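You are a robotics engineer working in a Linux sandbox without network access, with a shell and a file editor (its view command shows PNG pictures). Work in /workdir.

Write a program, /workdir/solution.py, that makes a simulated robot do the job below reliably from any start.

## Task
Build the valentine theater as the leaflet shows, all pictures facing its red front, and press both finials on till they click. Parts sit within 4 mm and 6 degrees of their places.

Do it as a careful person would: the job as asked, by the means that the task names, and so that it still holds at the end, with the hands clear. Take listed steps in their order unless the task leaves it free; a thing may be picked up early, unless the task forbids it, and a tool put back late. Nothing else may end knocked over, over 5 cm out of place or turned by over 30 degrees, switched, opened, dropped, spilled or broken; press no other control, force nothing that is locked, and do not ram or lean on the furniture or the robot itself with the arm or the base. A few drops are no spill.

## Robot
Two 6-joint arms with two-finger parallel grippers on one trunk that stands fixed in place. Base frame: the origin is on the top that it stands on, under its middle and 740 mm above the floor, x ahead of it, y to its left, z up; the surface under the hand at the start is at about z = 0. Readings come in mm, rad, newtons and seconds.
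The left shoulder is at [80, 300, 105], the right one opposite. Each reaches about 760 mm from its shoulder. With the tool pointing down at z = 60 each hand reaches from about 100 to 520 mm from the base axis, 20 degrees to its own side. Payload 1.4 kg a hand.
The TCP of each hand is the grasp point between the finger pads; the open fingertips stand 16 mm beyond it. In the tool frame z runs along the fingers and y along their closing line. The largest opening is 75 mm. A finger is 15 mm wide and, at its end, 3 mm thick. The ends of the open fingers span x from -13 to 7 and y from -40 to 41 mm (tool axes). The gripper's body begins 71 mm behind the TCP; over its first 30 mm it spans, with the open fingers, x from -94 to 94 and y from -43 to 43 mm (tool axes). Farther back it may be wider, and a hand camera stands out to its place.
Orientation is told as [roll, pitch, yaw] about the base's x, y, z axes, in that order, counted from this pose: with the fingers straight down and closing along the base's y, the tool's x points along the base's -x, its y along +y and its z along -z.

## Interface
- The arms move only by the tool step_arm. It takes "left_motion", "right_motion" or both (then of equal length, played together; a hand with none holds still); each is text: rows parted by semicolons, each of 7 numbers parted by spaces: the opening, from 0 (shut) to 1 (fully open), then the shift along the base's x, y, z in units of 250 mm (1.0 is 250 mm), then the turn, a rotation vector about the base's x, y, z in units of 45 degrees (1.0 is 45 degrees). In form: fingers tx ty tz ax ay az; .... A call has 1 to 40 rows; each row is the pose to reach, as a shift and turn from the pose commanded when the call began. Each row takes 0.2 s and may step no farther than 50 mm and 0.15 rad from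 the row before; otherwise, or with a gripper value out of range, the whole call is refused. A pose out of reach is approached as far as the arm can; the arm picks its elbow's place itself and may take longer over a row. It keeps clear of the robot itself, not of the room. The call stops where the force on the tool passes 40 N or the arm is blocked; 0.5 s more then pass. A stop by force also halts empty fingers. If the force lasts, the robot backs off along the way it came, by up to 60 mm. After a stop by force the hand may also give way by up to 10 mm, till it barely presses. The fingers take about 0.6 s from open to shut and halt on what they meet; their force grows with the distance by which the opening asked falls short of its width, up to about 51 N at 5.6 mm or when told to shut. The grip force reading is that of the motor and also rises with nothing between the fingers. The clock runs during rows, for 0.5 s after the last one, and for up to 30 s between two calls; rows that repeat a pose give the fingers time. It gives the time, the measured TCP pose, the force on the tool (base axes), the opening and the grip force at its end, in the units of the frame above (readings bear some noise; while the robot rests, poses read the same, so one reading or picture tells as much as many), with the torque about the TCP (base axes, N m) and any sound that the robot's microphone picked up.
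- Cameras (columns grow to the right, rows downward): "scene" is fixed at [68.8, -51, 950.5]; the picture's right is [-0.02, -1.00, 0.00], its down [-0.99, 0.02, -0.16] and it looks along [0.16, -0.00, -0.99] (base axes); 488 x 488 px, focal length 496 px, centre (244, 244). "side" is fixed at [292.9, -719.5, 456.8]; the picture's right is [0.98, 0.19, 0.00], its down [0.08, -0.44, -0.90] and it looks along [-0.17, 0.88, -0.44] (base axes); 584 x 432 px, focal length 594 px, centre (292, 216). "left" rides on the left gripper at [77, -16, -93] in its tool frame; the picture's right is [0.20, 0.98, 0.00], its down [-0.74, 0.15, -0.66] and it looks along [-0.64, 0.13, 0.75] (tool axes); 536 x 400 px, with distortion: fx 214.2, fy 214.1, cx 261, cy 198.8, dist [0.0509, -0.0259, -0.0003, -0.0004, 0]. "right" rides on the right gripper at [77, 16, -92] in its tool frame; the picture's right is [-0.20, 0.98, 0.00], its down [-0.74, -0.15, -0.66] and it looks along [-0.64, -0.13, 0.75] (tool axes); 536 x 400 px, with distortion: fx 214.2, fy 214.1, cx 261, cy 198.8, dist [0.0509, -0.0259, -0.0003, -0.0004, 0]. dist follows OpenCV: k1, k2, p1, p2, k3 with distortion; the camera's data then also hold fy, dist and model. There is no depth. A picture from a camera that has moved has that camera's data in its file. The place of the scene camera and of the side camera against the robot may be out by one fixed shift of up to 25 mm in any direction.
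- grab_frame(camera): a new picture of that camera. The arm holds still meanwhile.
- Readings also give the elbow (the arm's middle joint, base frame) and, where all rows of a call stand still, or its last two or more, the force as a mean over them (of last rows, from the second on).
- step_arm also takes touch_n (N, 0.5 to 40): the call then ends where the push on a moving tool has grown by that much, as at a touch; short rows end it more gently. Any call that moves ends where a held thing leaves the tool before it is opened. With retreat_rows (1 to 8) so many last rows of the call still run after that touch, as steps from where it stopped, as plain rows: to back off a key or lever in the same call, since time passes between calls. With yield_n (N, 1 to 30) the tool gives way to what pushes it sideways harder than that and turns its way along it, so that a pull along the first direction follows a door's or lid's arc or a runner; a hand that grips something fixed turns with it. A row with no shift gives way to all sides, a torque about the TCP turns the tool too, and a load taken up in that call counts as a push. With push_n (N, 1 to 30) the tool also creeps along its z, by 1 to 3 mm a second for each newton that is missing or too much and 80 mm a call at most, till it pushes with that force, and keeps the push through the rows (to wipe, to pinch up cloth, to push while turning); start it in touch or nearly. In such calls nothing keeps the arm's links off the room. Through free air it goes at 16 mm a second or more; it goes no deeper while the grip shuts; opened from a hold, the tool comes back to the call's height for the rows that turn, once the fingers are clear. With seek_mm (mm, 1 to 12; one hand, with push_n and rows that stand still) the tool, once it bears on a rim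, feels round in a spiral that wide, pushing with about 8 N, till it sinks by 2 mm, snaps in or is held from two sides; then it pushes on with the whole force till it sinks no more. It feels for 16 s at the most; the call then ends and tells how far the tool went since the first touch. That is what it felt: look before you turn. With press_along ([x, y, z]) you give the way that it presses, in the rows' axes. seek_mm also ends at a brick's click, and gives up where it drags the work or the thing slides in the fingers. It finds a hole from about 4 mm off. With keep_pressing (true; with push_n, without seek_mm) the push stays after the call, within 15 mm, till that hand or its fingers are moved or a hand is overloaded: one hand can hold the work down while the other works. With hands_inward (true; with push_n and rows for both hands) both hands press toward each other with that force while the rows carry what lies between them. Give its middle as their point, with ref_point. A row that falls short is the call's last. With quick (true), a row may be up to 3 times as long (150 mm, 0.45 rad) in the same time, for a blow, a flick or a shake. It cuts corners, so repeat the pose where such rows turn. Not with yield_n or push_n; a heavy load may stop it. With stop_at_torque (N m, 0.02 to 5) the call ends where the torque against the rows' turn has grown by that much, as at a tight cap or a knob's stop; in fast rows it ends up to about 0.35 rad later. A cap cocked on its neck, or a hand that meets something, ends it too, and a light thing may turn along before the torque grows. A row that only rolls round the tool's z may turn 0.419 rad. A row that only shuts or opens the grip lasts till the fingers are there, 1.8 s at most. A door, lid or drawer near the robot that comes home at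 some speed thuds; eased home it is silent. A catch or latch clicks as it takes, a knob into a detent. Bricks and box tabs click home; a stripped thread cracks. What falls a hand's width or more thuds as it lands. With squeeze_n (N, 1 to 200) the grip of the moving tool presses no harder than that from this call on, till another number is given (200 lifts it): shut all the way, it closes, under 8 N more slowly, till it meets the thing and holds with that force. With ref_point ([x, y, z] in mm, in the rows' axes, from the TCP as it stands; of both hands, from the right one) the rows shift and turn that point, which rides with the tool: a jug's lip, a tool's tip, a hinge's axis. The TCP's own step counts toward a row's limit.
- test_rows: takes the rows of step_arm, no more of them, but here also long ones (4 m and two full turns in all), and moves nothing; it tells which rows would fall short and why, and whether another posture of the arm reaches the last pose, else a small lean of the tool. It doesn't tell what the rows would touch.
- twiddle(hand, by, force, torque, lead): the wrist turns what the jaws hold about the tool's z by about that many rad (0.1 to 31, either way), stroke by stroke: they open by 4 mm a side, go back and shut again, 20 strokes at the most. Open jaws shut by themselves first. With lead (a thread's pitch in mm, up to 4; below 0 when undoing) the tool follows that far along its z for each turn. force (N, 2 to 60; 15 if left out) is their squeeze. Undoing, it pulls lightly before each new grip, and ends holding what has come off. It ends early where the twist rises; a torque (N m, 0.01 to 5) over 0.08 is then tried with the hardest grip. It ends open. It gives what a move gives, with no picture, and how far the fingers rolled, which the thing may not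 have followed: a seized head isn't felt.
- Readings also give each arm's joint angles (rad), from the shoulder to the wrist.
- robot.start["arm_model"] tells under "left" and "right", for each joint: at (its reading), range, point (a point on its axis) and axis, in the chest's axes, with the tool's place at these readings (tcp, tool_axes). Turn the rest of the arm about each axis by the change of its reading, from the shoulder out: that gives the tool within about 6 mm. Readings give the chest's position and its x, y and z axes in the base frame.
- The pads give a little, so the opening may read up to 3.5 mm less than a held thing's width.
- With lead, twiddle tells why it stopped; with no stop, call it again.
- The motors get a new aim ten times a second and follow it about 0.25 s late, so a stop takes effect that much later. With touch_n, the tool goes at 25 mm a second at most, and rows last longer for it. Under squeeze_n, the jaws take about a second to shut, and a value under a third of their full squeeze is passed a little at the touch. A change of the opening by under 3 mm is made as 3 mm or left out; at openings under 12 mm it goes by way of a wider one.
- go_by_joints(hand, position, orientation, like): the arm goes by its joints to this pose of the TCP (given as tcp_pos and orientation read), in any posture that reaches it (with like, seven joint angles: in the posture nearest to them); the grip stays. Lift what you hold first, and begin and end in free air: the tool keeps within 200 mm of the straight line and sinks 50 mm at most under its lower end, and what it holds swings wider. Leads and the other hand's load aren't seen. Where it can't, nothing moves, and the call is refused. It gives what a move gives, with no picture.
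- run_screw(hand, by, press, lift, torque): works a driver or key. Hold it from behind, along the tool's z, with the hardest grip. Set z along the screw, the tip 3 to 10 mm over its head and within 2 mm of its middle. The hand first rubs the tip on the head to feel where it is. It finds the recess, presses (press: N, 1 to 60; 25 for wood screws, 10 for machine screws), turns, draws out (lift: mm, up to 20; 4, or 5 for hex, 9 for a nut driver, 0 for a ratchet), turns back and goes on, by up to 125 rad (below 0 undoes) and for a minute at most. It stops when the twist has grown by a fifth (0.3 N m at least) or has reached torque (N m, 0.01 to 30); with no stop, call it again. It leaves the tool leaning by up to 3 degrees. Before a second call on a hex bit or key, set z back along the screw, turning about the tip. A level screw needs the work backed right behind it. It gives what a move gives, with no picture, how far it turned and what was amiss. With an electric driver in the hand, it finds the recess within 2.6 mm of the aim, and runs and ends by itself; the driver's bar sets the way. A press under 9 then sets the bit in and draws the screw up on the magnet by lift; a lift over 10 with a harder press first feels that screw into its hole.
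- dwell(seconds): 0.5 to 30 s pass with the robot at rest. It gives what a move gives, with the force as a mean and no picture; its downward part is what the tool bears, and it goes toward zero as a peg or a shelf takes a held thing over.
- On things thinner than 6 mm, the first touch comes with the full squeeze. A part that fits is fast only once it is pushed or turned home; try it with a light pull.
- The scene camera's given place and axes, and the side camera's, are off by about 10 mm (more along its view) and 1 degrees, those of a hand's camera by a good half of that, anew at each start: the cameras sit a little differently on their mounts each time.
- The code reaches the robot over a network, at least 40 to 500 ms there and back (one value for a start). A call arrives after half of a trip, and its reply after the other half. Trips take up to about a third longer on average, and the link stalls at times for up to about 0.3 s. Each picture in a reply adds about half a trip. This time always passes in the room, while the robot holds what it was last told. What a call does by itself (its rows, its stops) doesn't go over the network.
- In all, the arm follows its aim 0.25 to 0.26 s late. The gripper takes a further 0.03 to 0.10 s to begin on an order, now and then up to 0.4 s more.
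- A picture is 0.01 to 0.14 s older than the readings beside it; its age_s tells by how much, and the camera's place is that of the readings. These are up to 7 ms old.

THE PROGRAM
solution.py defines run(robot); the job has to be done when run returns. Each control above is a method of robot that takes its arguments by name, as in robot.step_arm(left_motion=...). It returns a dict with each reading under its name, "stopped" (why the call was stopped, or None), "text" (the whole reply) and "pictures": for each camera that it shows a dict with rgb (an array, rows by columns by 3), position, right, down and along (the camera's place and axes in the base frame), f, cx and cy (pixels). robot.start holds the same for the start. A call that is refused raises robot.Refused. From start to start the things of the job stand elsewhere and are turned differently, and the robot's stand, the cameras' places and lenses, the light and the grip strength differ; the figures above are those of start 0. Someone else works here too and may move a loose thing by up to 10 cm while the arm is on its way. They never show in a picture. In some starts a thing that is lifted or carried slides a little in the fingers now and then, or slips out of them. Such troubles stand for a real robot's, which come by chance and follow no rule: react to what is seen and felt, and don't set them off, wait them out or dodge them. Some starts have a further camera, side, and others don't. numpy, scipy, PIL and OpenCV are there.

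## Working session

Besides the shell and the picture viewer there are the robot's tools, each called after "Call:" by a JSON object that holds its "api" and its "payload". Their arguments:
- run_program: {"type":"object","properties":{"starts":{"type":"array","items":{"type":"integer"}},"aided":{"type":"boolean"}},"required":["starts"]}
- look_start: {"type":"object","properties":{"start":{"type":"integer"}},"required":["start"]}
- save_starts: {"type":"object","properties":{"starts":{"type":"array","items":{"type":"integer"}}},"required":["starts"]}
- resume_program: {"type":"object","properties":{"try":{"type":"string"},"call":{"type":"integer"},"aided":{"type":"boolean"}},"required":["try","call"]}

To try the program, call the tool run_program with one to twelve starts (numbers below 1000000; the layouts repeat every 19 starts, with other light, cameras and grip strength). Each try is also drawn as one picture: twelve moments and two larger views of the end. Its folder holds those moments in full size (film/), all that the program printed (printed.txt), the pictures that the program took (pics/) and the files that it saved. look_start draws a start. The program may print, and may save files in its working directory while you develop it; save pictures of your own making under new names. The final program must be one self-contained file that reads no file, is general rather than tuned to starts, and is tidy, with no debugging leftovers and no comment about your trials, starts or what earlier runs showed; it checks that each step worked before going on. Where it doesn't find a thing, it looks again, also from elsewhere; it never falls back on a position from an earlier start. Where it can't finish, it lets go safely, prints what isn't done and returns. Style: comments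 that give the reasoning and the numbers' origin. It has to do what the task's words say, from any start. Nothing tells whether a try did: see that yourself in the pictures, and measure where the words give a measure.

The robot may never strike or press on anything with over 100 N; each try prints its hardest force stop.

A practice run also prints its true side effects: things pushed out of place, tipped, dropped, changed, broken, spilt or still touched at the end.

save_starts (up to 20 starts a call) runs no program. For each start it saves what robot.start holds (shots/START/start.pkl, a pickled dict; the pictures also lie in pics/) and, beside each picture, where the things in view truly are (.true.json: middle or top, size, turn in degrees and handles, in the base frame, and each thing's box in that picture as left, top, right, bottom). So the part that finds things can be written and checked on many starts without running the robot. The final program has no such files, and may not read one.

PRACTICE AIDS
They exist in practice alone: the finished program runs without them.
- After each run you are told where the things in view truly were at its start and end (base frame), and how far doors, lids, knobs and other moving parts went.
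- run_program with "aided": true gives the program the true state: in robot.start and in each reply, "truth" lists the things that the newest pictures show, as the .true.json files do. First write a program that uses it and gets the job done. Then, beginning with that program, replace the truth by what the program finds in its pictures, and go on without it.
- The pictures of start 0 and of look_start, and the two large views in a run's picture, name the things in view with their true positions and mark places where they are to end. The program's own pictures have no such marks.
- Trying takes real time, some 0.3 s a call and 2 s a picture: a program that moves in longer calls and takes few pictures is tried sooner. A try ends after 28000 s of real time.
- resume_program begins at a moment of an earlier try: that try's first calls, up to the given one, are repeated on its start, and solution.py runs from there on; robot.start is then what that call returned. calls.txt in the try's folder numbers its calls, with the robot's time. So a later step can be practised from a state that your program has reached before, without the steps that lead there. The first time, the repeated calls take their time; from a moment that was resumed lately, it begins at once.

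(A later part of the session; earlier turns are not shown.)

```bash
cd /workdir && ls -la . src dev runs && wc -l src/*.py dev/*.py && nproc
```

```text
.:
total 308
drwxr-xr-x  9 agent agent   4096 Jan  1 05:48 .
drwxr-xr-x 22 root  root    4096 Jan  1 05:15 ..
drwxr-xr-x  2 agent agent   4096 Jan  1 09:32 dev
drwxr-xr-x  2 agent agent   4096 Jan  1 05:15 pics
drwxr-xr-x 15 agent agent   4096 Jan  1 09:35 runs
drwxr-xr-x 21 agent agent   4096 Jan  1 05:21 shots
-rw-r--r--  1 agent agent 273816 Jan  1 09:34 solution.py
drwxr-xr-x  2 agent agent   4096 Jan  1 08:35 src
drwxr-xr-x  3 agent agent   4096 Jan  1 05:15 start0
drwxr-xr-x  2 agent agent   4096 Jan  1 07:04 tmp

dev:
total 123604
drwxr-xr-x 2 agent agent      4096 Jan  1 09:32 .
drwxr-xr-x 9 agent agent      4096 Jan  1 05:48 ..
-rw-r--r-- 1 agent agent       660 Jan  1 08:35 build.py
-rw-r--r-- 1 agent agent      1165 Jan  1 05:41 cal.pkl
-rw-r--r-- 1 agent agent      2292 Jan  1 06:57 colours.py
-rw-r--r-- 1 agent agent      1493 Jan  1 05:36 dbg.py
-rw-r--r-- 1 agent agent      2182 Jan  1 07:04 dry.py
-rw-r--r-- 1 agent agent      2710 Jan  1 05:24 exp1.py
-rw-r--r-- 1 agent agent      5077 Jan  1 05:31 exp2.py
-rw-r--r-- 1 agent agent      1340 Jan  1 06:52 exp3.py
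-rw-r--r-- 1 agent agent      2219 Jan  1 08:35 exp4.py
-rw-r--r-- 1 agent agent      1484 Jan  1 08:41 exp5.py
-rw-r--r-- 1 agent agent       301 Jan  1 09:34 full.py
-rw-r--r-- 1 agent agent      1790 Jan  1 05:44 g.pkl
-rw-r--r-- 1 agent agent      4142 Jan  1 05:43 geo.py
-rw-r--r-- 1 agent agent      3353 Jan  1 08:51 harness.py
-rw-r--r-- 1 agent agent      3262 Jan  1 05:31 kin.py
-rw-r--r-- 1 agent agent      2467 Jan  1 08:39 lib.py
-rw-r--r-- 1 agent agent       840 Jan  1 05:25 mont.py
-rw-r--r-- 1 agent agent      9185 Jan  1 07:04 old_handover.py
-rw-r--r-- 1 agent agent      2206 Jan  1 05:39 ortho.py
-rw-r--r-- 1 agent agent       551 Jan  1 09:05 show.py
-rw-r--r-- 1 agent agent       714 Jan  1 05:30 t1.py
-rw-r--r-- 1 agent agent       539 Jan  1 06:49 t10.py
-rw-r--r-- 1 agent agent      1291 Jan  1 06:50 t11.py
-rw-r--r-- 1 agent agent       775 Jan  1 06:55 t12.py
-rw-r--r-- 1 agent agent      1108 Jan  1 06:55 t13.py
-rw-r--r-- 1 agent agent       885 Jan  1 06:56 t14.py
-rw-r--r-- 1 agent agent      1546 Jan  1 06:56 t15.py
-rw-r--r-- 1 agent agent       509 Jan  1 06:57 t16.py
-rw-r--r-- 1 agent agent      1238 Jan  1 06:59 t17.py
-rw-r--r-- 1 agent agent       646 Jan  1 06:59 t18.py
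-rw-r--r-- 1 agent agent       896 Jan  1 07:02 t19.py
-rw-r--r-- 1 agent agent      1300 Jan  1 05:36 t2.py
-rw-r--r-- 1 agent agent       828 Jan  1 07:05 t20.py
-rw-r--r-- 1 agent agent       624 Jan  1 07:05 t21.py
-rw-r--r-- 1 agent agent       709 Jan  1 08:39 t22.py
-rw-r--r-- 1 agent agent       776 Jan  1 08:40 t23.py
-rw-r--r-- 1 agent agent       688 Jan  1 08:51 t24.py
-rw-r--r-- 1 agent agent       879 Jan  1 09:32 t25.py
-rw-r--r-- 1 agent agent      2076 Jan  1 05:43 t3.py
-rw-r--r-- 1 agent agent      1571 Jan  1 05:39 t4.py
-rw-r--r-- 1 agent agent      2314 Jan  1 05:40 t5.py
-rw-r--r-- 1 agent agent      3343 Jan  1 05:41 t6.py
-rw-r--r-- 1 agent agent      3026 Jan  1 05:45 t7.py
-rw-r--r-- 1 agent agent 126354570 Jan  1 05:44 views.pkl
-rw-r--r-- 1 agent agent     11512 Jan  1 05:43 vis.py

runs:
total 60
drwxr-xr-x 15 agent agent 4096 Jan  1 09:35 .
drwxr-xr-x  9 agent agent 4096 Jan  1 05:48 ..
drwxr-xr-x  3 agent agent 4096 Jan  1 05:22 002_start2
drwxr-xr-x  4 agent agent 4096 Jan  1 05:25 003_start16
drwxr-xr-x  4 agent agent 4096 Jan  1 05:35 004_start12
drwxr-xr-x  4 agent agent 4096 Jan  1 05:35 004_start13
drwxr-xr-x  4 agent agent 4096 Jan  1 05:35 004_start3
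drwxr-xr-x  4 agent agent 4096 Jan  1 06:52 005_start2
drwxr-xr-x  4 agent agent 4096 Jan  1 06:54 005_start8
drwxr-xr-x  4 agent agent 4096 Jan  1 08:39 006_start3
drwxr-xr-x  4 agent agent 4096 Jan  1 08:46 007_start3
drwxr-xr-x  4 agent agent 4096 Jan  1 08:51 008_start3
drwxr-xr-x  4 agent agent 4096 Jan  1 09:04 009_start3
drwxr-xr-x  4 agent agent 4096 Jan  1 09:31 010_start3
drwxr-xr-x  4 agent agent 4096 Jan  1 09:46 011_start3

src:
total 112
drwxr-xr-x 2 agent agent  4096 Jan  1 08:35 .
drwxr-xr-x 9 agent agent  4096 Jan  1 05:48 ..
-rw-r--r-- 1 agent agent  2666 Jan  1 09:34 a_geom.py
-rw-r--r-- 1 agent agent 11184 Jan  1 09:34 b_model.py
-rw-r--r-- 1 agent agent 14878 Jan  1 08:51 c_vision.py
-rw-r--r-- 1 agent agent  4208 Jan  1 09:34 d_arm.py
-rw-r--r-- 1 agent agent  9980 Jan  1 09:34 e_belief.py
-rw-r--r-- 1 agent agent  6716 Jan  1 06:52 f_space.py
-rw-r--r-- 1 agent agent  5468 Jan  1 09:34 g_hands.py
-rw-r--r-- 1 agent agent  3401 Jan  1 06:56 h_survey.py
-rw-r--r-- 1 agent agent  5591 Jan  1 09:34 i_eyes.py
-rw-r--r-- 1 agent agent  7314 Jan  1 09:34 j_grasps.py
-rw-r--r-- 1 agent agent 16242 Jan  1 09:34 k_job.py
    99 src/a_geom.py
   185 src/b_model.py
   245 src/c_vision.py
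    78 src/d_arm.py
   201 src/e_belief.py
   118 src/f_space.py
   112 src/g_hands.py
    55 src/h_survey.py
    99 src/i_eyes.py
   122 src/j_grasps.py
   280 src/k_job.py
    11 dev/build.py
    38 dev/colours.py
    29 dev/dbg.py
    32 dev/dry.py
    55 dev/exp1.py
    81 dev/exp2.py
    20 dev/exp3.py
    35 dev/exp4.py
    16 dev/exp5.py
    10 dev/full.py
    54 dev/geo.py
    60 dev/harness.py
    74 dev/kin.py
    45 dev/lib.py
    15 dev/mont.py
   145 dev/old_handover.py
    33 dev/ortho.py
    10 dev/show.py
    15 dev/t1.py
    13 dev/t10.py
    27 dev/t11.py
    15 dev/t12.py
    19 dev/t13.py
    13 dev/t14.py
    32 dev/t15.py
    10 dev/t16.py
    17 dev/t17.py
    11 dev/t18.py
    14 dev/t19.py
    24 dev/t2.py
    12 dev/t20.py
    12 dev/t21.py
    12 dev/t22.py
    15 dev/t23.py
    15 dev/t24.py
    13 dev/t25.py
    33 dev/t3.py
    28 dev/t4.py
    36 dev/t5.py
    38 dev/t6.py
    40 dev/t7.py
   203 dev/vis.py
  3024 total
2
```

```bash
cd /workdir && cat src/a_*.py src/b_*.py
```

```text
"""Builds the valentine theater.

The arms' readings are off by millimetres and degrees, and the parts fit with about 0.4 mm to a side.  So all
is measured by eye: a model of the kit is laid over the edges in every picture, and one Kalman filter learns
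from that where the parts are and how each arm errs.  What is left over is found by feel.

Lengths are in mm.  Places are told in the board's frame: the origin on the table under the board's middle,
x from the red front toward the leaflet, y to the left, z up.  A part's own frame has its origin in the middle
of its foot, and the board's axes when it stands with its picture to the front.
"""
import contextlib
import copy
import itertools
import math

import cv2
import numpy as np
from scipy.ndimage import gaussian_filter1d
from scipy.spatial import ConvexHull
from scipy.spatial.transform import Rotation

# ---------------------------------------------------------------- poses
# A pose is a 4 x 4 matrix; a twist is a shift and a rotation vector, six numbers.

DEG = math.pi / 180
DOWN = np.diag([-1.0, 1.0, -1.0])  # the tool's axes with the fingers straight down


def rot(vector):
    return cv2.Rodrigues(np.asarray(vector, float))[0]


def rx(degrees):
    return rot([degrees * DEG, 0, 0])


def ry(degrees):
    return rot([0, degrees * DEG, 0])


def rz(degrees):
    return rot([0, 0, degrees * DEG])


def pose(R=None, at=(0, 0, 0)):
    T = np.eye(4)
    if R is not None:
        T[:3, :3] = R
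    T[:3, 3] = at
    return T


def shift(x, y, z):
    return pose(None, (x, y, z))


def inv(T):
    return pose(T[:3, :3].T, -T[:3, :3].T @ T[:3, 3])


def apply(T, points):
    return np.asarray(points, float) @ T[:3, :3].T + T[:3, 3]


def nudge(T, twist):
    """T shifted, and turned about its own origin."""
    return pose(rot(twist[3:]) @ T[:3, :3], T[:3, 3] + twist[:3])


def gap(A, B):
    """The twist that nudges B onto A."""
    return np.r_[A[:3, 3] - B[:3, 3], Rotation.from_matrix(A[:3, :3] @ B[:3, :3].T).as_rotvec()]


def carry(arm):
    """Turns a twist about one point into the twist about a second point, which lies at arm from the first."""
    M = np.eye(6)
    M[:3, 3:] = [[0, arm[2], -arm[1]], [-arm[2], 0, arm[0]], [arm[1], -arm[0], 0]]
    return M


def both(R):
    """Turns a twist's two halves by R."""
    return np.kron(np.eye(2), R)


def spread(mm, degrees):
    """The covariance of a twist with these standard deviations (one for all axes, or three)."""
    return np.diag(np.r_[np.ones(3) * mm, np.ones(3) * degrees * DEG] ** 2)


def heading(T):
    return math.atan2(T[1, 0], T[0, 0]) / DEG


def norm(vector):
    return float(np.linalg.norm(vector))


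# ---------------------------------------------------------------- the kit and the hand
# Sizes were measured by fitting these shapes to many close views.  Colours need only be about right: they
# tell which way an edge's contrast goes.

COLOURS = dict(table=(158, 147, 130), room=(165, 158, 143), paper=(210, 201, 180), black=(80, 77, 73),
               board=(196, 172, 132), holder=(178, 155, 118), stage=(200, 160, 114), slot=(122, 94, 70),
               red=(172, 77, 78), hole=(85, 58, 54), wall=(248, 229, 196), hearts=(227, 199, 186),
               groove=(95, 86, 75), peg=(215, 160, 100), gold=(165, 127, 65), heart=(227, 193, 112),
               rim=(200, 188, 170), back=(175, 150, 122), pink=(235, 188, 180), yellow=(215, 188, 105),
               curtain=(155, 72, 74), blue=(150, 190, 212), green=(112, 143, 108),
               cat=(218, 202, 185), cut=(160, 148, 132), dress=(172, 80, 90))


class Solid:
    """The convex hull of some points.  Without a colour it only hides what is behind it.  Of a smooth one
    just the outline shows.  xp='red' paints the face that looks along +x, yn='red' the one along -y."""

    def __init__(self, points, colour, smooth=False, edges=True, **faces):
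        self.points = np.array(points, float)
        hull = ConvexHull(self.points)
        _, first, face = np.unique(np.round(hull.equations, 4) + 0.0, axis=0, return_index=True, return_inverse=True)
        self.normals, self.offsets = hull.equations[first, :3], hull.equations[first, 3]
        self.smooth, self.painted = smooth, colour is not None
        self.colours = np.tile(np.array(COLOURS[colour or 'black'], float), (len(first), 1))
        for (axis, sign), paint in faces.items():
            self.colours[self.normals[:, 'xyz'.index(axis)] * (1 if sign == 'p' else -1) > 0.9] = COLOURS[paint]
        face = face.ravel()
        found = [(*np.delete(corners, k), face[i], face[j]) for i, corners in enumerate(hull.simplices)
                 for k, j in enumerate(hull.neighbors[i]) if face[i] < face[j]]
        self.edges = np.array(found if edges and self.painted else [], int).reshape(-1, 4)  # 2 points, 2 faces


def box(xs, ys, zs, colour, **more):
    return Solid([(x, y, z) for x in xs for y in ys for z in zs], colour, **more)


def lathe(profile, colour, x=0, y=0, sides=16):
    """An upright round solid from (radius, height) pairs."""
    turns = np.arange(sides) * 2 * math.pi / sides
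    return Solid([(x + r * math.cos(a), y + r * math.sin(a), z) for r, z in profile for a in turns], colour, smooth=True)


def cutout(outline, colour, xs=(-1.5, 1.5), **more):
    """A convex piece of sheet, or of the print on it, from its (y, z) outline."""
    return Solid([(x, y, z) for y, z in outline for x in xs], colour, **more)


class Shape:
    """What a thing looks like (solids), and the boxes (x, y and z ranges) that the arms keep clear of."""

    def __init__(self, solids, *boxes):
        self.solids = solids
        self.boxes = np.array(boxes, float).reshape(-1, 3, 2)
        grids = [np.meshgrid(*[np.linspace(a, b, 2 + int((b - a) / 16)) for a, b in ranges]) for ranges in self.boxes]
        self.cloud = np.concatenate([np.stack(g, -1).reshape(-1, 3) for g in grids]) if 0 < self.boxes.size < 20 else None


BOARD_TOP, SLOT_FLOOR, STAGE_TOP, WALL_TOP, ROOF_TOP = 6.0, 12.0, 26.0, 134.3, 138.8
MIDDLE, WALL_Y, PEG_Y, GROOVE_STEP = 10.1, 63.5, 66.1, 22.0  # of the built theater
BALL_Z = 24.4  # the middle of a finial's ball
RACK = dict(pink=-25, yellow=13, curtain=51, blue=89, green=127)  # x of the cards' holders, which are at y = -195
CARDS = ('blue', 'yellow', 'green', 'pink', 'curtain')  # the leaflet's steps 3 to 7, from the back to the front


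def stage_shape():
    # The top edges are rounded, so the slots' rims show 0.8 mm under the top.
    z, y0, y1, x0, x1 = (SLOT_FLOOR, 25.2), 56.64, 70.36, -51.9, 72.1
    return Shape([box((-86, 82), (-82, 82), (BOARD_TOP, SLOT_FLOOR), 'stage'),
                  box((-72, x1), (-y1, y1), (BOARD_TOP, SLOT_FLOOR + 0.05), 'slot', edges=False),
                  box((x0, x1), (-y0, y0), z, 'stage', yp='slot', yn='slot'),
                  box((x1, 82), (-y1, y1), z, 'stage', xn='slot'),
                  box((x0, 82), (y1, 82), z, 'stage', yn='slot'),
                  box((x0, 82), (-82, -y1), z, 'stage', yp='slot'),
                  box((-86, x0), (-18.5, 82), z, 'red', yn='hole', xp='hole'),
                  box((-86, x0), (-82, -41.5), z, 'red', yp='hole', xp='hole'),
                  box((-86, -71.85), (-41.5, -18.5), z, 'red', xp='hole'),
                  box((-68.3, x0), (-41.5, -18.5), z, 'red', xn='hole')],
                 ((-86, 82), (-82, 82), (BOARD_TOP, STAGE_TOP)))


def board_shape():
    solids = [box((-160, 160), (-300, 300), (0, BOARD_TOP), 'board')]
    for s in (-1, 1):
        solids += [box((37, 107), (y + 7.8 * s, y + 15.6 * s), (BOARD_TOP, 16.7), 'holder') for y in (150, 230)]
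        solids += [box((x + 2.1 * s, x + 8.1 * s), (y - 11, y + 11), (BOARD_TOP, 18.1), 'holder')
                   for x in RACK.values() for y in (-240, -150)]
        solids += [box((-100 + 2.1 * s, -100 + 8.1 * s), (y - 14, y + 14), (BOARD_TOP, 16), 'holder', edges=False)
                   for y in (-188, -262)]
    return Shape(solids, ((-160, 160), (-300, 300), (0, BOARD_TOP)), ((37, 107), (134, 246), (0, 17)),
                 ((-33, 135), (-251, -139), (0, 19)), ((-108, -92), (-276, -174), (0, 16)))


def wall_shape():
    cuts = [-61.9] + [k * GROOVE_STEP + s * 1.68 for k in range(-2, 3) for s in (-1, 1)] + [61.9]
    ribs = [box(cuts[2 * k:2 * k + 2], (-6.44, -0.8), (15, 122.3), 'wall',
                xn='groove' if k > 0 else 'wall', xp='groove' if k < 5 else 'wall') for k in range(6)]
    return Shape(ribs + [box((-61.9, 61.9), (-0.8, 6.72), (0, 122.3), 'wall', yp='hearts', yn='groove'),
                         box((-61.9, 61.9), (-6.44, -0.8), (0, 15), 'wall', zp='groove'),
                         lathe([(3.55, 122.3), (3.55, 136.5), (2.8, 138.8), (1.2, 140)], 'peg', y=2.6)],
                 ((-62, 62), (-6.5, 6.5), (0, 122)), ((-3.5, 3.5), (-1, 6), (122, 140)))


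def roof_shape():
    z = (4.45, 20)
    return Shape([box((-65.9, 65.9), (-80.2, 80.2), (0, 4.45), 'red'),
                  box((-8.9, 8.9), (10.3, 30.1), z, 'red', yn='hole'), box((-8.9, 8.9), (-30.1, -10.3), z, 'red', yp='hole'),
                  box((1.9, 8.9), (-10.3, 10.3), z, 'red', xn='hole'), box((-8.9, -1.9), (-10.3, 10.3), z, 'red', xp='hole'),
                  box((-1.9, 1.9), (-10.3, 10.3), (4.45, 4.6), 'hole', edges=False)]
                 + [lathe([(4.36, 3), (4.36, 4.47)], 'slot', y=y) for y in (-66.2, 66.2)],
                 ((-66, 66), (-80, 80), (0, 4.5)), ((-9, 9), (-30, 30), (4.5, 20.5)))


def card_shape(colour):
    return Shape([box((-1.5, 1.5), (-62, 62), (0, 108.1), 'rim', xn=colour, xp='back')], ((-1.5, 1.5), (-62, 62), (0, 108)))


def finial_shape():
    ball = [(9.95 * math.sin(a), BALL_Z - 9.95 * math.cos(a)) for a in np.radians(np.arange(30, 180, 20))]
    return Shape([lathe(ball, 'gold'), lathe([(8, 0), (8, 13), (5.3, 17)], 'gold')],
                 ((-7, 7), (-7, 7), (0, 15)), ((-9.5, 9.5), (-9.5, 9.5), (15, 34)))


def cat_shape():
    def mirrored(*half):
        return [(s * y, z) for y, z in half for s in (-1, 1)]

    sheet = (mirrored((11, 0), (11, 18.9)), mirrored((4.9, 18.9), (4.9, 29)), mirrored((7, 29), (10, 32), (9.2, 45)),
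             mirrored((9.2, 45), (11.4, 49.5), (8.3, 58)), mirrored((7.4, 58), (7.4, 67)),
             [(9.6, 66.5), (9, 71.5), (2, 74.5), (-6, 74), (-11.2, 70), (-9.5, 67)], [(-8, 29), (-12, 30), (-13.3, 36), (-9, 38)])
    printed = ((mirrored((6.5, 30.2), (8.9, 33), (8, 45)), 'dress'), (mirrored((8, 45), (10.1, 49.3), (7.3, 56.5), (4.5, 58)), 'dress'),
               (mirrored((5.9, 40.7), (5.9, 50.2)), 'cat'), (mirrored((1.3, 50.2), (4.2, 58.1)), 'cat'),
               ([(8.3, 67.8), (7, 71.5), (1, 73.2), (-5.5, 72.6), (-9.7, 70), (-9, 68.8)], 'dress'))
    return Shape([cutout(piece, 'cut', xn='cat', xp='back') for piece in sheet]
                 + [cutout(piece, colour, (-1.52 - 0.01 * k, -1.5)) for k, (piece, colour) in enumerate(printed)],
                 ((-1.5, 1.5), (-11.4, 11.4), (0, 75)))


def heart_shape():
    lobe = [(11.7 + 13.1 * math.cos(a), 45.2 + 13.1 * math.sin(a)) for a in np.radians(np.linspace(-43, 150, 10))] + [(0, 14)]
    return Shape([cutout([(-10, 0), (10, 0), (10, 25), (-10, 25)], 'heart')]
                 + [cutout([(s * y, z) for y, z in lobe], 'heart') for s in (-1, 1)],
                 ((-1.5, 1.5), (-10, 10), (0, 26)), ((-1.5, 1.5), (-25, 25), (26, 58.5)))


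SHAPES = dict(board=board_shape(), stage=stage_shape(), wall_a=wall_shape(), wall_b=wall_shape(), roof=roof_shape(),
              finial_a=finial_shape(), finial_b=finial_shape(), cat=cat_shape(), heart=heart_shape(),
              **{colour: card_shape(colour) for colour in CARDS})
# The table, the room's wall behind the leaflet, and the cloth to the left of the board.
SHAPES['room'] = Shape([box((-450, 420), (-700, 700), (-20, 0), 'table', edges=False)],
                       ((-900, 900), (-900, 900), (-50, 0)), ((400, 450), (-900, 900), (0, 900)),
                       ((-140, 160), (335, 540), (0, 55)), ((330, 375), (-215, 215), (0, 265)))
# The leaflet, in a frame whose x runs up its slope.
SHAPES['leaflet'] = Shape([box((0, 325), (-210, 210), (-3, 0), 'paper', edges=False)], ((0, 327), (-220, 220), (-40, 2)))
LEAFLET = pose(ry(-54.2), (168, 0, 0))

PADS = np.array([0, 0, 5.0])  # the middle between the pads, in the tool frame
# A finger's cross-sections in the tool frame: z, then its x range, then its y range outward from the pad.
FINGER = np.array([(13.6, -6, 6.5, -0.2, 2.3), (-13.7, -28, 7.1, 0.5, 6.8), (-32, -43.7, 7.2, 1.4, 14.4),
                   (-53.4, -90, 7.3, 2.3, 23.2)])


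def finger_solids(side):
    return [Solid([(x, side * y, z) for z, *ranges in FINGER[k:k + 2] for x in ranges[:2] for y in ranges[2:]], 'black')
            for k in range(3)] + [box((-95, 8), (side * 2, side * 26), (-72, -52), None)]


def finger_cloud():
    """Points on the finger that lies on the tool's +y side."""
    points = []
    for z in (15.5, 9, 2, -5, -13, -22, -32, -42, -52, -62):
        back, front, inner, outer = (np.interp(-z, -FINGER[:, 0], FINGER[:, k]) for k in range(1, 5))
        points += [(x, y, z) for x in np.linspace(back, front, 2 + int((front - back) / 14)) for y in (inner, outer)]
    return np.array(points)


FINGERS = {side: finger_solids(side) for side in (-1, 1)}
FINGER_CLOUD = finger_cloud()
PALM = [box((-94, 8), (-47, 47), (-90, -59), None), box((-88, -12), (-31, 31), (-200, -90), None)]
STALK = [Solid([(x + a, y + b, z + c) for x, y, z, r in ((-15, 0, -127, 6), (82, 0, -112, 28))
                for a in (-r, r) for b in (-r, r) for c in (-r, r)], None)]
# Balls (x, y, z, radius) round the rails, the motor and the camera's stalk.
PALM_BALLS = np.array([(x, y, -75, 16) for x in (-78, -55, -32, -9) for y in (-31, -10, 10, 31)]
                      + [(-44, 0, -105, 33), (-44, 0, -135, 33), (-80, 0, -103, 19), (10, 0, -123, 13), (40, 0, -118, 16)], float)
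```

```bash
cd /workdir && cat src/c_*.py src/d_*.py
```

```text
# ---------------------------------------------------------------- pictures
# Picture points (uv) are counted from the optical centre and free of distortion, until pixels are read.

class View:
    """One picture, and where its camera is believed to be (T: the axes right, down and along)."""

    def __init__(self, name, picture):
        self.name = name
        self.image = np.ascontiguousarray(picture['rgb'], np.float32) / 128
        self.f = np.array([picture['f'], picture.get('fy', picture['f'])], float)
        self.centre = np.array([picture['cx'], picture['cy']], float) - 0.5
        self.dist = np.array(picture.get('dist', np.zeros(5)), float)
        U, _, V = np.linalg.svd(np.array([picture['right'], picture['down'], picture['along']], float).T)
        self.T = pose(U @ V, picture['position'])

    def project(self, points):
        local = (np.asarray(points, float) - self.T[:3, 3]) @ self.T[:3, :3]
        return local[..., :2] / np.maximum(local[..., 2:], 1e-3) * self.f, local[..., 2]

    def pixels(self, uv):
        x, y = uv[..., 0] / self.f[0], uv[..., 1] / self.f[1]
        k1, k2, p1, p2, k3 = self.dist[:5]
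        r2 = np.minimum(x * x + y * y, 2.9)  # beyond the picture's corners the polynomial would fold back
        gain = 1 + r2 * (k1 + r2 * (k2 + r2 * k3))
        return np.stack([x * gain + 2 * p1 * x * y + p2 * (r2 + 2 * x * x),
                         y * gain + 2 * p2 * x * y + p1 * (r2 + 2 * y * y)], -1) * self.f + self.centre

    def inside(self, uv, rim=1):
        p = self.pixels(uv)
        return ((p > rim) & (p < np.array(self.image.shape[1::-1]) - 1 - rim)).all(-1)

    def read(self, uv):
        p = self.pixels(uv).astype(np.float32)
        return cv2.remap(self.image, p[..., 0], p[..., 1], cv2.INTER_LINEAR, borderMode=cv2.BORDER_REPLICATE)


def cast(view, uv, bodies):
    """Depth, colour and the body's number (-1: nothing, -2: unpainted) along the rays through uv.
    bodies: name -> (solids, pose)."""
    rays = np.c_[uv / view.f, np.ones(len(uv))] @ view.T[:3, :3].T
    depth, owner = np.full(len(uv), np.inf), np.full(len(uv), -1)
    colour = np.tile(np.array(COLOURS['room'], float), (len(uv), 1))
    u, v = np.ascontiguousarray(uv.T)
    for number, (solids, T) in enumerate(bodies.values()):
        eye = (view.T[:3, 3] - T[:3, 3]) @ T[:3, :3]
        for solid in solids:
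            corners, z = view.project(apply(T, solid.points))
            if z.max() < 5:
                continue
            low, high = corners.min(0), corners.max(0)
            i = np.flatnonzero((u >= low[0]) & (u <= high[0]) & (v >= low[1]) & (v <= high[1]) | (z.min() < 5))
            if not len(i):
                continue
            normals = solid.normals @ T[:3, :3].T
            slope = rays[i] @ normals.T
            facing = slope < -1e-9
            reach = -(solid.normals @ eye + solid.offsets) / np.where(facing, slope, np.maximum(slope, 1e-9))
            entries = np.where(facing, reach, -np.inf)
            face, entry = entries.argmax(1), entries.max(1)
            hit = (entry > 5) & (entry < np.where(facing, np.inf, reach).min(1)) & (entry < depth[i])
            depth[i[hit]], owner[i[hit]] = entry[hit], (number if solid.painted else -2)
            colour[i[hit]] = (solid.colours * (0.7 + 0.3 * normals[:, 2:]))[face[hit]]  # the light comes from above
    return depth, colour, owner


HALF = 10  # a profile across an edge has this many half-pixel steps to each side
WINDOW = np.exp(-0.5 * ((np.arange(2 * HALF - 1) - HALF + 1) / 4.8) ** 2).astype(np.float32)


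class Edges:
    """Points on the edges of the named bodies that should show in a view, each with the colour steps that the
    model expects across it."""

    def __init__(self, view, bodies, names, spacing=6.0):
        self.view = view
        A, B, body = self.segments(view, bodies, names)
        (a, za), (b, zb) = view.project(A), view.project(B)
        length = np.linalg.norm(b - a, axis=1)
        count = np.where(length > 1.5, np.maximum(1, length // spacing), 0).astype(int)
        line = np.repeat(np.arange(len(a)), count)
        s = (np.arange(len(line)) - np.repeat(np.cumsum(count) - count, count) + 0.5) / count[line]
        uv = a[line] + (b - a)[line] * s[:, None]
        s = s * za[line] / (s * za[line] + (1 - s) * zb[line])  # the same share, in space
        z = za[line] + (zb - za)[line] * s
        across = (b - a)[line, ::-1] * [-1, 1] / length[line, None]
        i = np.flatnonzero(view.inside(uv, 4))
        depth = cast(view, np.r_[uv[i] + 0.02 * across[i], uv[i] - 0.02 * across[i]], bodies)[0]
        i = i[depth.reshape(2, -1).max(0) > z[i] - 0.4]
        steps = (np.arange(2 * HALF) - HALF + 0.5) / 2
        depth, colour, owner = cast(view, (uv[i, None] + across[i, None] * steps[:, None]).reshape(-1, 2), bodies)
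        depth, owner = depth.reshape(-1, 2 * HALF), owner.reshape(-1, 2 * HALF)
        jumps = np.diff(np.log(colour + 25).reshape(-1, 2 * HALF, 3), axis=1)
        # Leave out edges without contrast, those in a crowd, and those that run close behind another thing's outline.
        behind = ((owner != body[line[i], None]) & (depth < z[i, None] - 4))[:, HALF - 5:HALF + 5].any(1)
        sizes = np.linalg.norm(jumps, axis=2)
        keep = (sizes[:, HALF - 1] > 0.13) & ((sizes > 0.1).sum(1) < 5) & ~(owner == -2).any(1) & ~behind
        i = i[keep]
        self.uv, self.across, self.line, self.z = uv[i], across[i], line[i], z[i]
        self.body = np.array(list(bodies))[body[self.line]]
        self.points = A[self.line] + (B - A)[self.line] * s[i, None]
        template = gaussian_filter1d(jumps[keep], 2.0, axis=1, mode='constant')  # the lenses blur by about a pixel
        self.template = template / np.sqrt((template ** 2).sum(2) @ WINDOW)[:, None, None]
        # How many pixels each point goes across its edge for a millimetre along each axis.
        self.pull = np.c_[self.across * view.f, -(self.across * self.uv).sum(1)] / self.z[:, None] @ view.T[:3, :3].T

    @staticmethod
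    def segments(view, bodies, names):
        """The ends and body numbers of the edges that face the camera, cut off 30 mm before it."""
        rows = [np.zeros((0, 7))]
        for number, (name, (solids, T)) in enumerate(bodies.items()):
            eye = (view.T[:3, 3] - T[:3, 3]) @ T[:3, :3]
            for solid in solids if name in names else ():
                shown = (solid.normals @ eye + solid.offsets > 0)[solid.edges[:, 2:]].sum(1)
                ends = apply(T, solid.points)[solid.edges[shown == 1 if solid.smooth else shown >= 1, :2]]
                rows.append(np.c_[ends.reshape(-1, 6), np.full(len(ends), number)])
        rows = np.concatenate(rows)
        rows = rows[np.maximum(view.project(rows[:, :3])[1], view.project(rows[:, 3:6])[1]) > 31]
        A, B = rows[:, :3], rows[:, 3:6]
        za, zb = view.project(A)[1][:, None], view.project(B)[1][:, None]
        cut = A + (B - A) * (30 - za) / (zb - za + 1e-9)
        return np.where(za < 30, cut, A), np.where(zb < 30, cut, B), rows[:, 6].astype(int)

    def moves(self, origin):
        """How far each point goes across its edge for a twist about origin."""
        return np.c_[self.pull, np.cross(self.points - origin, self.pull)]

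    def match(self, reach):
        """Finds, up to reach pixels to either side of each point, the places that look like its edge."""
        k = self.middle = int(2 * reach) + 2
        steps = (np.arange(2 * (HALF + k)) - HALF - k + 0.5) / 2
        line = self.uv[:, None] + self.across[:, None] * steps[:, None]
        along = self.across[:, None, ::-1] * [1, -1]
        real = sum(self.view.read(line + along * o) for o in range(-2, 3)) / 5
        level = gaussian_filter1d(real, 4.0, axis=1)[:, HALF:HALF + 2 * k + 1] + 0.2
        real = gaussian_filter1d(np.diff(real, axis=1), 1.2, axis=1)
        windows = np.lib.stride_tricks.sliding_window_view
        dots = np.einsum('nsck,nkc->nsc', windows(real, len(WINDOW), axis=1), (self.template * WINDOW[:, None]).astype(np.float32))
        energy = (windows(real ** 2, len(WINDOW), axis=1) @ WINDOW / level ** 2).sum(2)
        # The likeness is taken on relative steps, which light and colour cast don't change; the place on the
        # plain ones, which don't draw it toward the dark side.
        likeness = (dots / level).sum(2) / np.sqrt(energy + 0.06 ** 2) * self.view.inside(line[:, HALF:HALF + 2 * k + 1])
        d = dots.sum(2)
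        before, here, after = d[:, :-2], d[:, 1:-1], d[:, 2:]
        self.merit = np.pad((here > before) & (here >= after), ((0, 0), (1, 1))) * (likeness > 0.35) * likeness ** 2
        self.offset = np.tile((np.arange(2 * k + 1) - k) / 2, (len(d), 1))
        self.offset[:, 1:-1] += np.clip(0.25 * (after - before) / np.maximum(2 * here - before - after, 1e-6), -0.25, 0.25)

    def pick(self, expected, width):
        """Each point's best match within about width of the expected offset: its offset, and its merit (0 to 1)."""
        merit = self.merit * np.exp(-0.5 * ((self.offset - expected[:, None]) / width) ** 2)
        return self.offset[np.arange(len(merit)), merit.argmax(1)], merit.max(1)

    def search(self, i, J, start, cov, rng):
        """The change of state, likely under cov, that lays most of the points i on matching edges.  J tells how
        the state moves them, start their offsets so far.  Random guesses, ever closer round the best ones."""
        values, vectors = np.linalg.eigh(cov)
        L = vectors * np.sqrt(np.maximum(values, 0))
        _, sizes, V = np.linalg.svd(J @ L / math.sqrt(len(J)), full_matrices=False)
        sizes = sizes[:int(np.clip((sizes > 0.4).sum(), 1, 8))]
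        L = L @ V[:len(sizes)].T
        guesses = np.r_[np.zeros((1, len(sizes))), 1.2 * rng.normal(size=(3000, len(sizes)))]
        width = max(1.0, 0.22 * sizes[0])
        every = slice(None, None, 1 + len(i) // 400)
        for _ in range(6):
            table = gaussian_filter1d(self.merit[i[every]], 2 * width, axis=1, mode='constant') * 5 * width
            table -= table.mean(1, keepdims=True)
            column = np.rint(2 * (guesses @ (J[every] @ L).T + start[every])).astype(int) + self.middle
            gain = table[np.arange(len(table)), np.clip(column, 0, 2 * self.middle)].mean(1) - 0.003 * (guesses ** 2).sum(1)
            guesses = np.repeat(guesses[np.argsort(-gain)[:24]], 40, 0)
            guesses[1:] += rng.normal(size=guesses[1:].shape) * np.minimum(0.5 * width / sizes, 0.6)
            width = max(0.8, 0.7 * width)
        return L @ guesses[0]


def overhead(view, z, xs, ys, step):
    """The picture redrawn as a map of the level z; rows go along x and columns along y."""
    X, Y = np.meshgrid(np.arange(*xs, step), np.arange(*ys, step), indexing='ij')
    uv, depth = view.project(np.stack([X, Y, np.full(X.shape, z)], -1))
    return view.read(uv) * (view.inside(uv) & (depth > 0))[..., None], X, Y


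def red_plates(view, z, size, xs, ys, count):
    """The poses, best first, at which a level red plate of this size may lie at the height z."""
    image, X, Y = overhead(view, z, xs, ys, 3.0)
    r, g, b = np.moveaxis(image + 0.05, -1, 0)
    red = np.clip((r / np.maximum(g, b) - 1.4) / 0.4, 0, 1).astype(np.float32)  # the paint has 2, wood 1.25
    u, v = np.meshgrid(*[np.arange(-135, 136, 3.0)] * 2, indexing='ij')
    best, turn = np.full(red.shape, -1.0), np.zeros(red.shape)
    for degrees in range(-90, 90, 3):
        c, s = math.cos(degrees * DEG), math.sin(degrees * DEG)
        out = np.maximum(np.abs(c * u + s * v) - size[0] / 2, np.abs(c * v - s * u) - size[1] / 2)
        plate, rim = out < 0, (out > 3) & (out < 18)
        score = cv2.filter2D(red, -1, (plate / plate.sum() - rim / rim.sum()).astype(np.float32), borderType=cv2.BORDER_CONSTANT)
        turn[score > best] = degrees
        best = np.maximum(best, score)
    found = []
    while len(found) < count and best.max() > 0.25:
        i = np.unravel_index(best.argmax(), best.shape)
        found.append(pose(rz(turn[i]), (X[i], Y[i], 0)))
        best[np.hypot(X - X[i], Y - Y[i]) < 45] = 0
    return found




def hue(rgb):
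    """What is left of a colour without its brightness."""
    logs = np.log(np.asarray(rgb, np.float32) + 12)
    return logs - logs.mean(-1, keepdims=True)


def locate(views, bodies, solids, colour, rests, middle, radius, step):
    """Where within radius of middle a loose thing lies, told by its colour: the pose that covers most of that
    colour and least of the bare ground, and how much of it is so covered (-1 to 1).  rests are the poses it can
    lie in; bodies(camera) gives all else, which may hide it or have its colour."""
    z = apply(rests[0], np.concatenate([solid.points for solid in solids]))[:, 2].mean()
    rim = int(max(np.abs(solid.points).max() for solid in solids) * 1.7 / step) + 2
    n = int(radius / step) + rim
    scores = np.zeros((len(rests), 2 * n + 1, 2 * n + 1), np.float32)
    for view in views:
        image, X, Y = overhead(view, z, *[(c - n * step, c + (n + 0.5) * step) for c in middle[:2]], step)
        others = bodies(view.name)
        _, expected, owner = cast(view, view.project(np.c_[X.ravel(), Y.ravel(), np.full(X.size, z)])[0], others)
        ground = np.isin(owner, [k for k, name in enumerate(others) if name in ('board', 'room')]).reshape(X.shape) & image.any(-1)
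        if ground.sum() < 100:
            continue
        expected = hue(expected).reshape(image.shape)
        change, wanted = hue(128 * image) - expected, hue(COLOURS[colour]) - expected
        change -= np.median(change[ground], axis=0)  # the camera's colour cast
        share = (change * wanted).sum(-1) / np.maximum((wanted ** 2).sum(-1), 1e-3)
        astray = np.linalg.norm(change - share[..., None] * wanted, axis=-1) > 0.2
        evidence = (np.clip(4 * share - 1.4, -1, 1) * ~astray * ground).astype(np.float32)
        evidence = cv2.morphologyEx(evidence, cv2.MORPH_CLOSE, np.ones((1 + 2 * int(4 / step),) * 2)) * ground  # fills glints
        eye = view.T[:3, 3] - (*middle[:2], 0)
        for k, rest in enumerate(rests):
            outline = np.zeros((2 * rim + 1,) * 2, np.float32)
            for solid in solids:
                rays = apply(rest, solid.points) - eye
                flat = (eye[:2] + rays[:, :2] * (z - eye[2]) / np.minimum(rays[:, 2:], -1)) / step + rim
                cv2.fillConvexPoly(outline, cv2.convexHull(np.rint(16 * flat[:, ::-1]).astype(np.int32)), 1, shift=4)
            area = outline.sum() if k == 0 else area
            scores[k] += cv2.filter2D(evidence, -1, outline, borderType=cv2.BORDER_CONSTANT) / area / len(views)
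    scores = scores[:, rim:-rim, rim:-rim]
    k, i, j = np.unravel_index(scores.argmax(), scores.shape)
    return shift(middle[0] + (i + rim - n) * step, middle[1] + (j + rim - n) * step, 0) @ rests[k], float(scores.max())
# ---------------------------------------------------------------- an arm's geometry
# From robot.start["arm_model"].  Angles are counted as on the right arm, the fifth from its middle.

UPPER_ARM, FOREARM, CROOK, WRIST, TOOL = 264.0, 252.24, 0.2402, 73.9, np.array([43.9, 0.0, 166.5])
# The elbow is kept from straightening, where the robot's own solver gives up.
LIMITS = np.array([(-2.4, 2.4), (-1.2, 2.05), (0.48, 2.9), (-1.535, 1.535), (-1.535, 1.535), (-2.059, 2.059)])
# How far each joint gives (rad for each N m): in its motor, as found by pressing, and unread beyond its motor,
# as fitted to camera poses.
SERVO, FLEX = np.array([3, 3, 3, 70, 65, 70]) / 1000, np.array([0, 0.7, 1, 4.5, 12.5, 0]) / 1000
SIDE = dict(left=1, right=-1)
OTHER = dict(left='right', right='left')
FIRST_JOINT = {hand: shift(60, 300 * side, 105) for hand, side in SIDE.items()}  # in the robot's base frame


def spin(axis, angles):
    R = np.zeros(np.shape(angles) + (3, 3))
    i, j = (axis + 1) % 3, (axis + 2) % 3
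    R[..., axis, axis] = 1
    R[..., i, i] = R[..., j, j] = np.cos(angles)
    R[..., j, i], R[..., i, j] = np.sin(angles), -np.sin(angles)
    return R


class Links:
    """The places of an arm's joints for the angles q (one set, or a row of them); base is its first joint's pose."""

    def __init__(self, base, q):
        self.swing = base[:3, :3] @ spin(2, q[..., 0])
        self.upper = self.swing @ spin(1, q[..., 1])
        self.fore = self.swing @ spin(1, q[..., 1] + q[..., 2] - CROOK)
        self.last = self.swing @ spin(1, q[..., 1] + q[..., 2] + q[..., 3])
        self.R = self.last @ spin(0, q[..., 4]) @ spin(2, q[..., 5])
        self.shoulder = base[:3, 3] + 20 * self.swing[..., 0]
        self.elbow = self.shoulder + UPPER_ARM * self.upper[..., 2]
        self.wrist = self.elbow + FOREARM * self.fore[..., 2]
        self.knuckle = self.wrist + WRIST * self.last[..., 2]
        self.tcp = self.knuckle + self.R @ TOOL
        self.pivots = (base[:3, 3], self.shoulder, self.elbow, self.wrist, self.knuckle, self.knuckle)
        self.axes = (base[:3, 2], *[self.swing[..., 1]] * 3, self.last[..., 0], self.R[..., 2])

    def tool(self):
        return pose(self.R, self.tcp)

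    def jacobian(self):
        return np.r_[np.cross(self.axes, self.tcp - np.array(self.pivots)).T, np.array(self.axes).T]

    def sag(self):
        """How far each joint gives under the arm's weight, beyond what its motor reads (rad)."""
        kilos = np.array([1.3, 1.2, 0.45, 0.4, 0.7])
        middles = np.array([(self.shoulder + self.elbow) / 2, 0.45 * self.elbow + 0.55 * self.wrist,
                            (self.wrist + self.knuckle) / 2, self.knuckle + 15 * self.R[:, 2], self.knuckle + 75 * self.R[:, 2]])
        levers = [kilos[k:] @ (middles[k:] - self.pivots[k + 1]) for k in range(5)]
        torques = 0.00981 * (np.cross(levers, (0, 0, -1)) * self.axes[1:]).sum(1)
        return np.r_[0, torques] * FLEX


def solve(base, T):
    """The joint angles that put the tool at T.  Out of reach, the elbow comes out straight, beyond its limit."""
    T = inv(base) @ T
    x, y, z = T[:3, 3] - T[:3, :3] @ TOOL
    swing = math.atan2(y, x)
    R = spin(2, -swing) @ T[:3, :3]
    pitch = (math.atan2(R[0, 2], R[2, 2]) + math.pi / 2) % (2 * math.pi) - math.pi / 2
    out, up = math.hypot(x, y) - 20 - WRIST * math.sin(pitch), z - WRIST * math.cos(pitch)
    bend = math.acos(min(1, max(-1, (out ** 2 + up ** 2 - UPPER_ARM ** 2 - FOREARM ** 2) / (2 * UPPER_ARM * FOREARM))))
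    lean = math.atan2(out, up) - math.atan2(FOREARM * math.sin(bend), UPPER_ARM + FOREARM * math.cos(bend))
    return np.array([swing, lean, bend + CROOK, pitch - lean - bend - CROOK,
                     math.asin(min(1, max(-1, -R[1, 2]))), math.atan2(R[1, 0], R[1, 1])])


def leeway(q):
    """The least distance of any joint from its limits (rad)."""
    return float(np.minimum(q - LIMITS[:, 0], LIMITS[:, 1] - q).min())


LINK_BOXES = dict(upper=((-45, 45), (-45, 45), (-60, UPPER_ARM + 45)), fore=((-75, 35), (-42, 42), (-40, FOREARM + 40)),
                  last=((-85, 36), (-36, 36), (-36, WRIST + 36)))
LINK_SOLIDS = {link: [box(*ranges, None)] for link, ranges in LINK_BOXES.items()}
```

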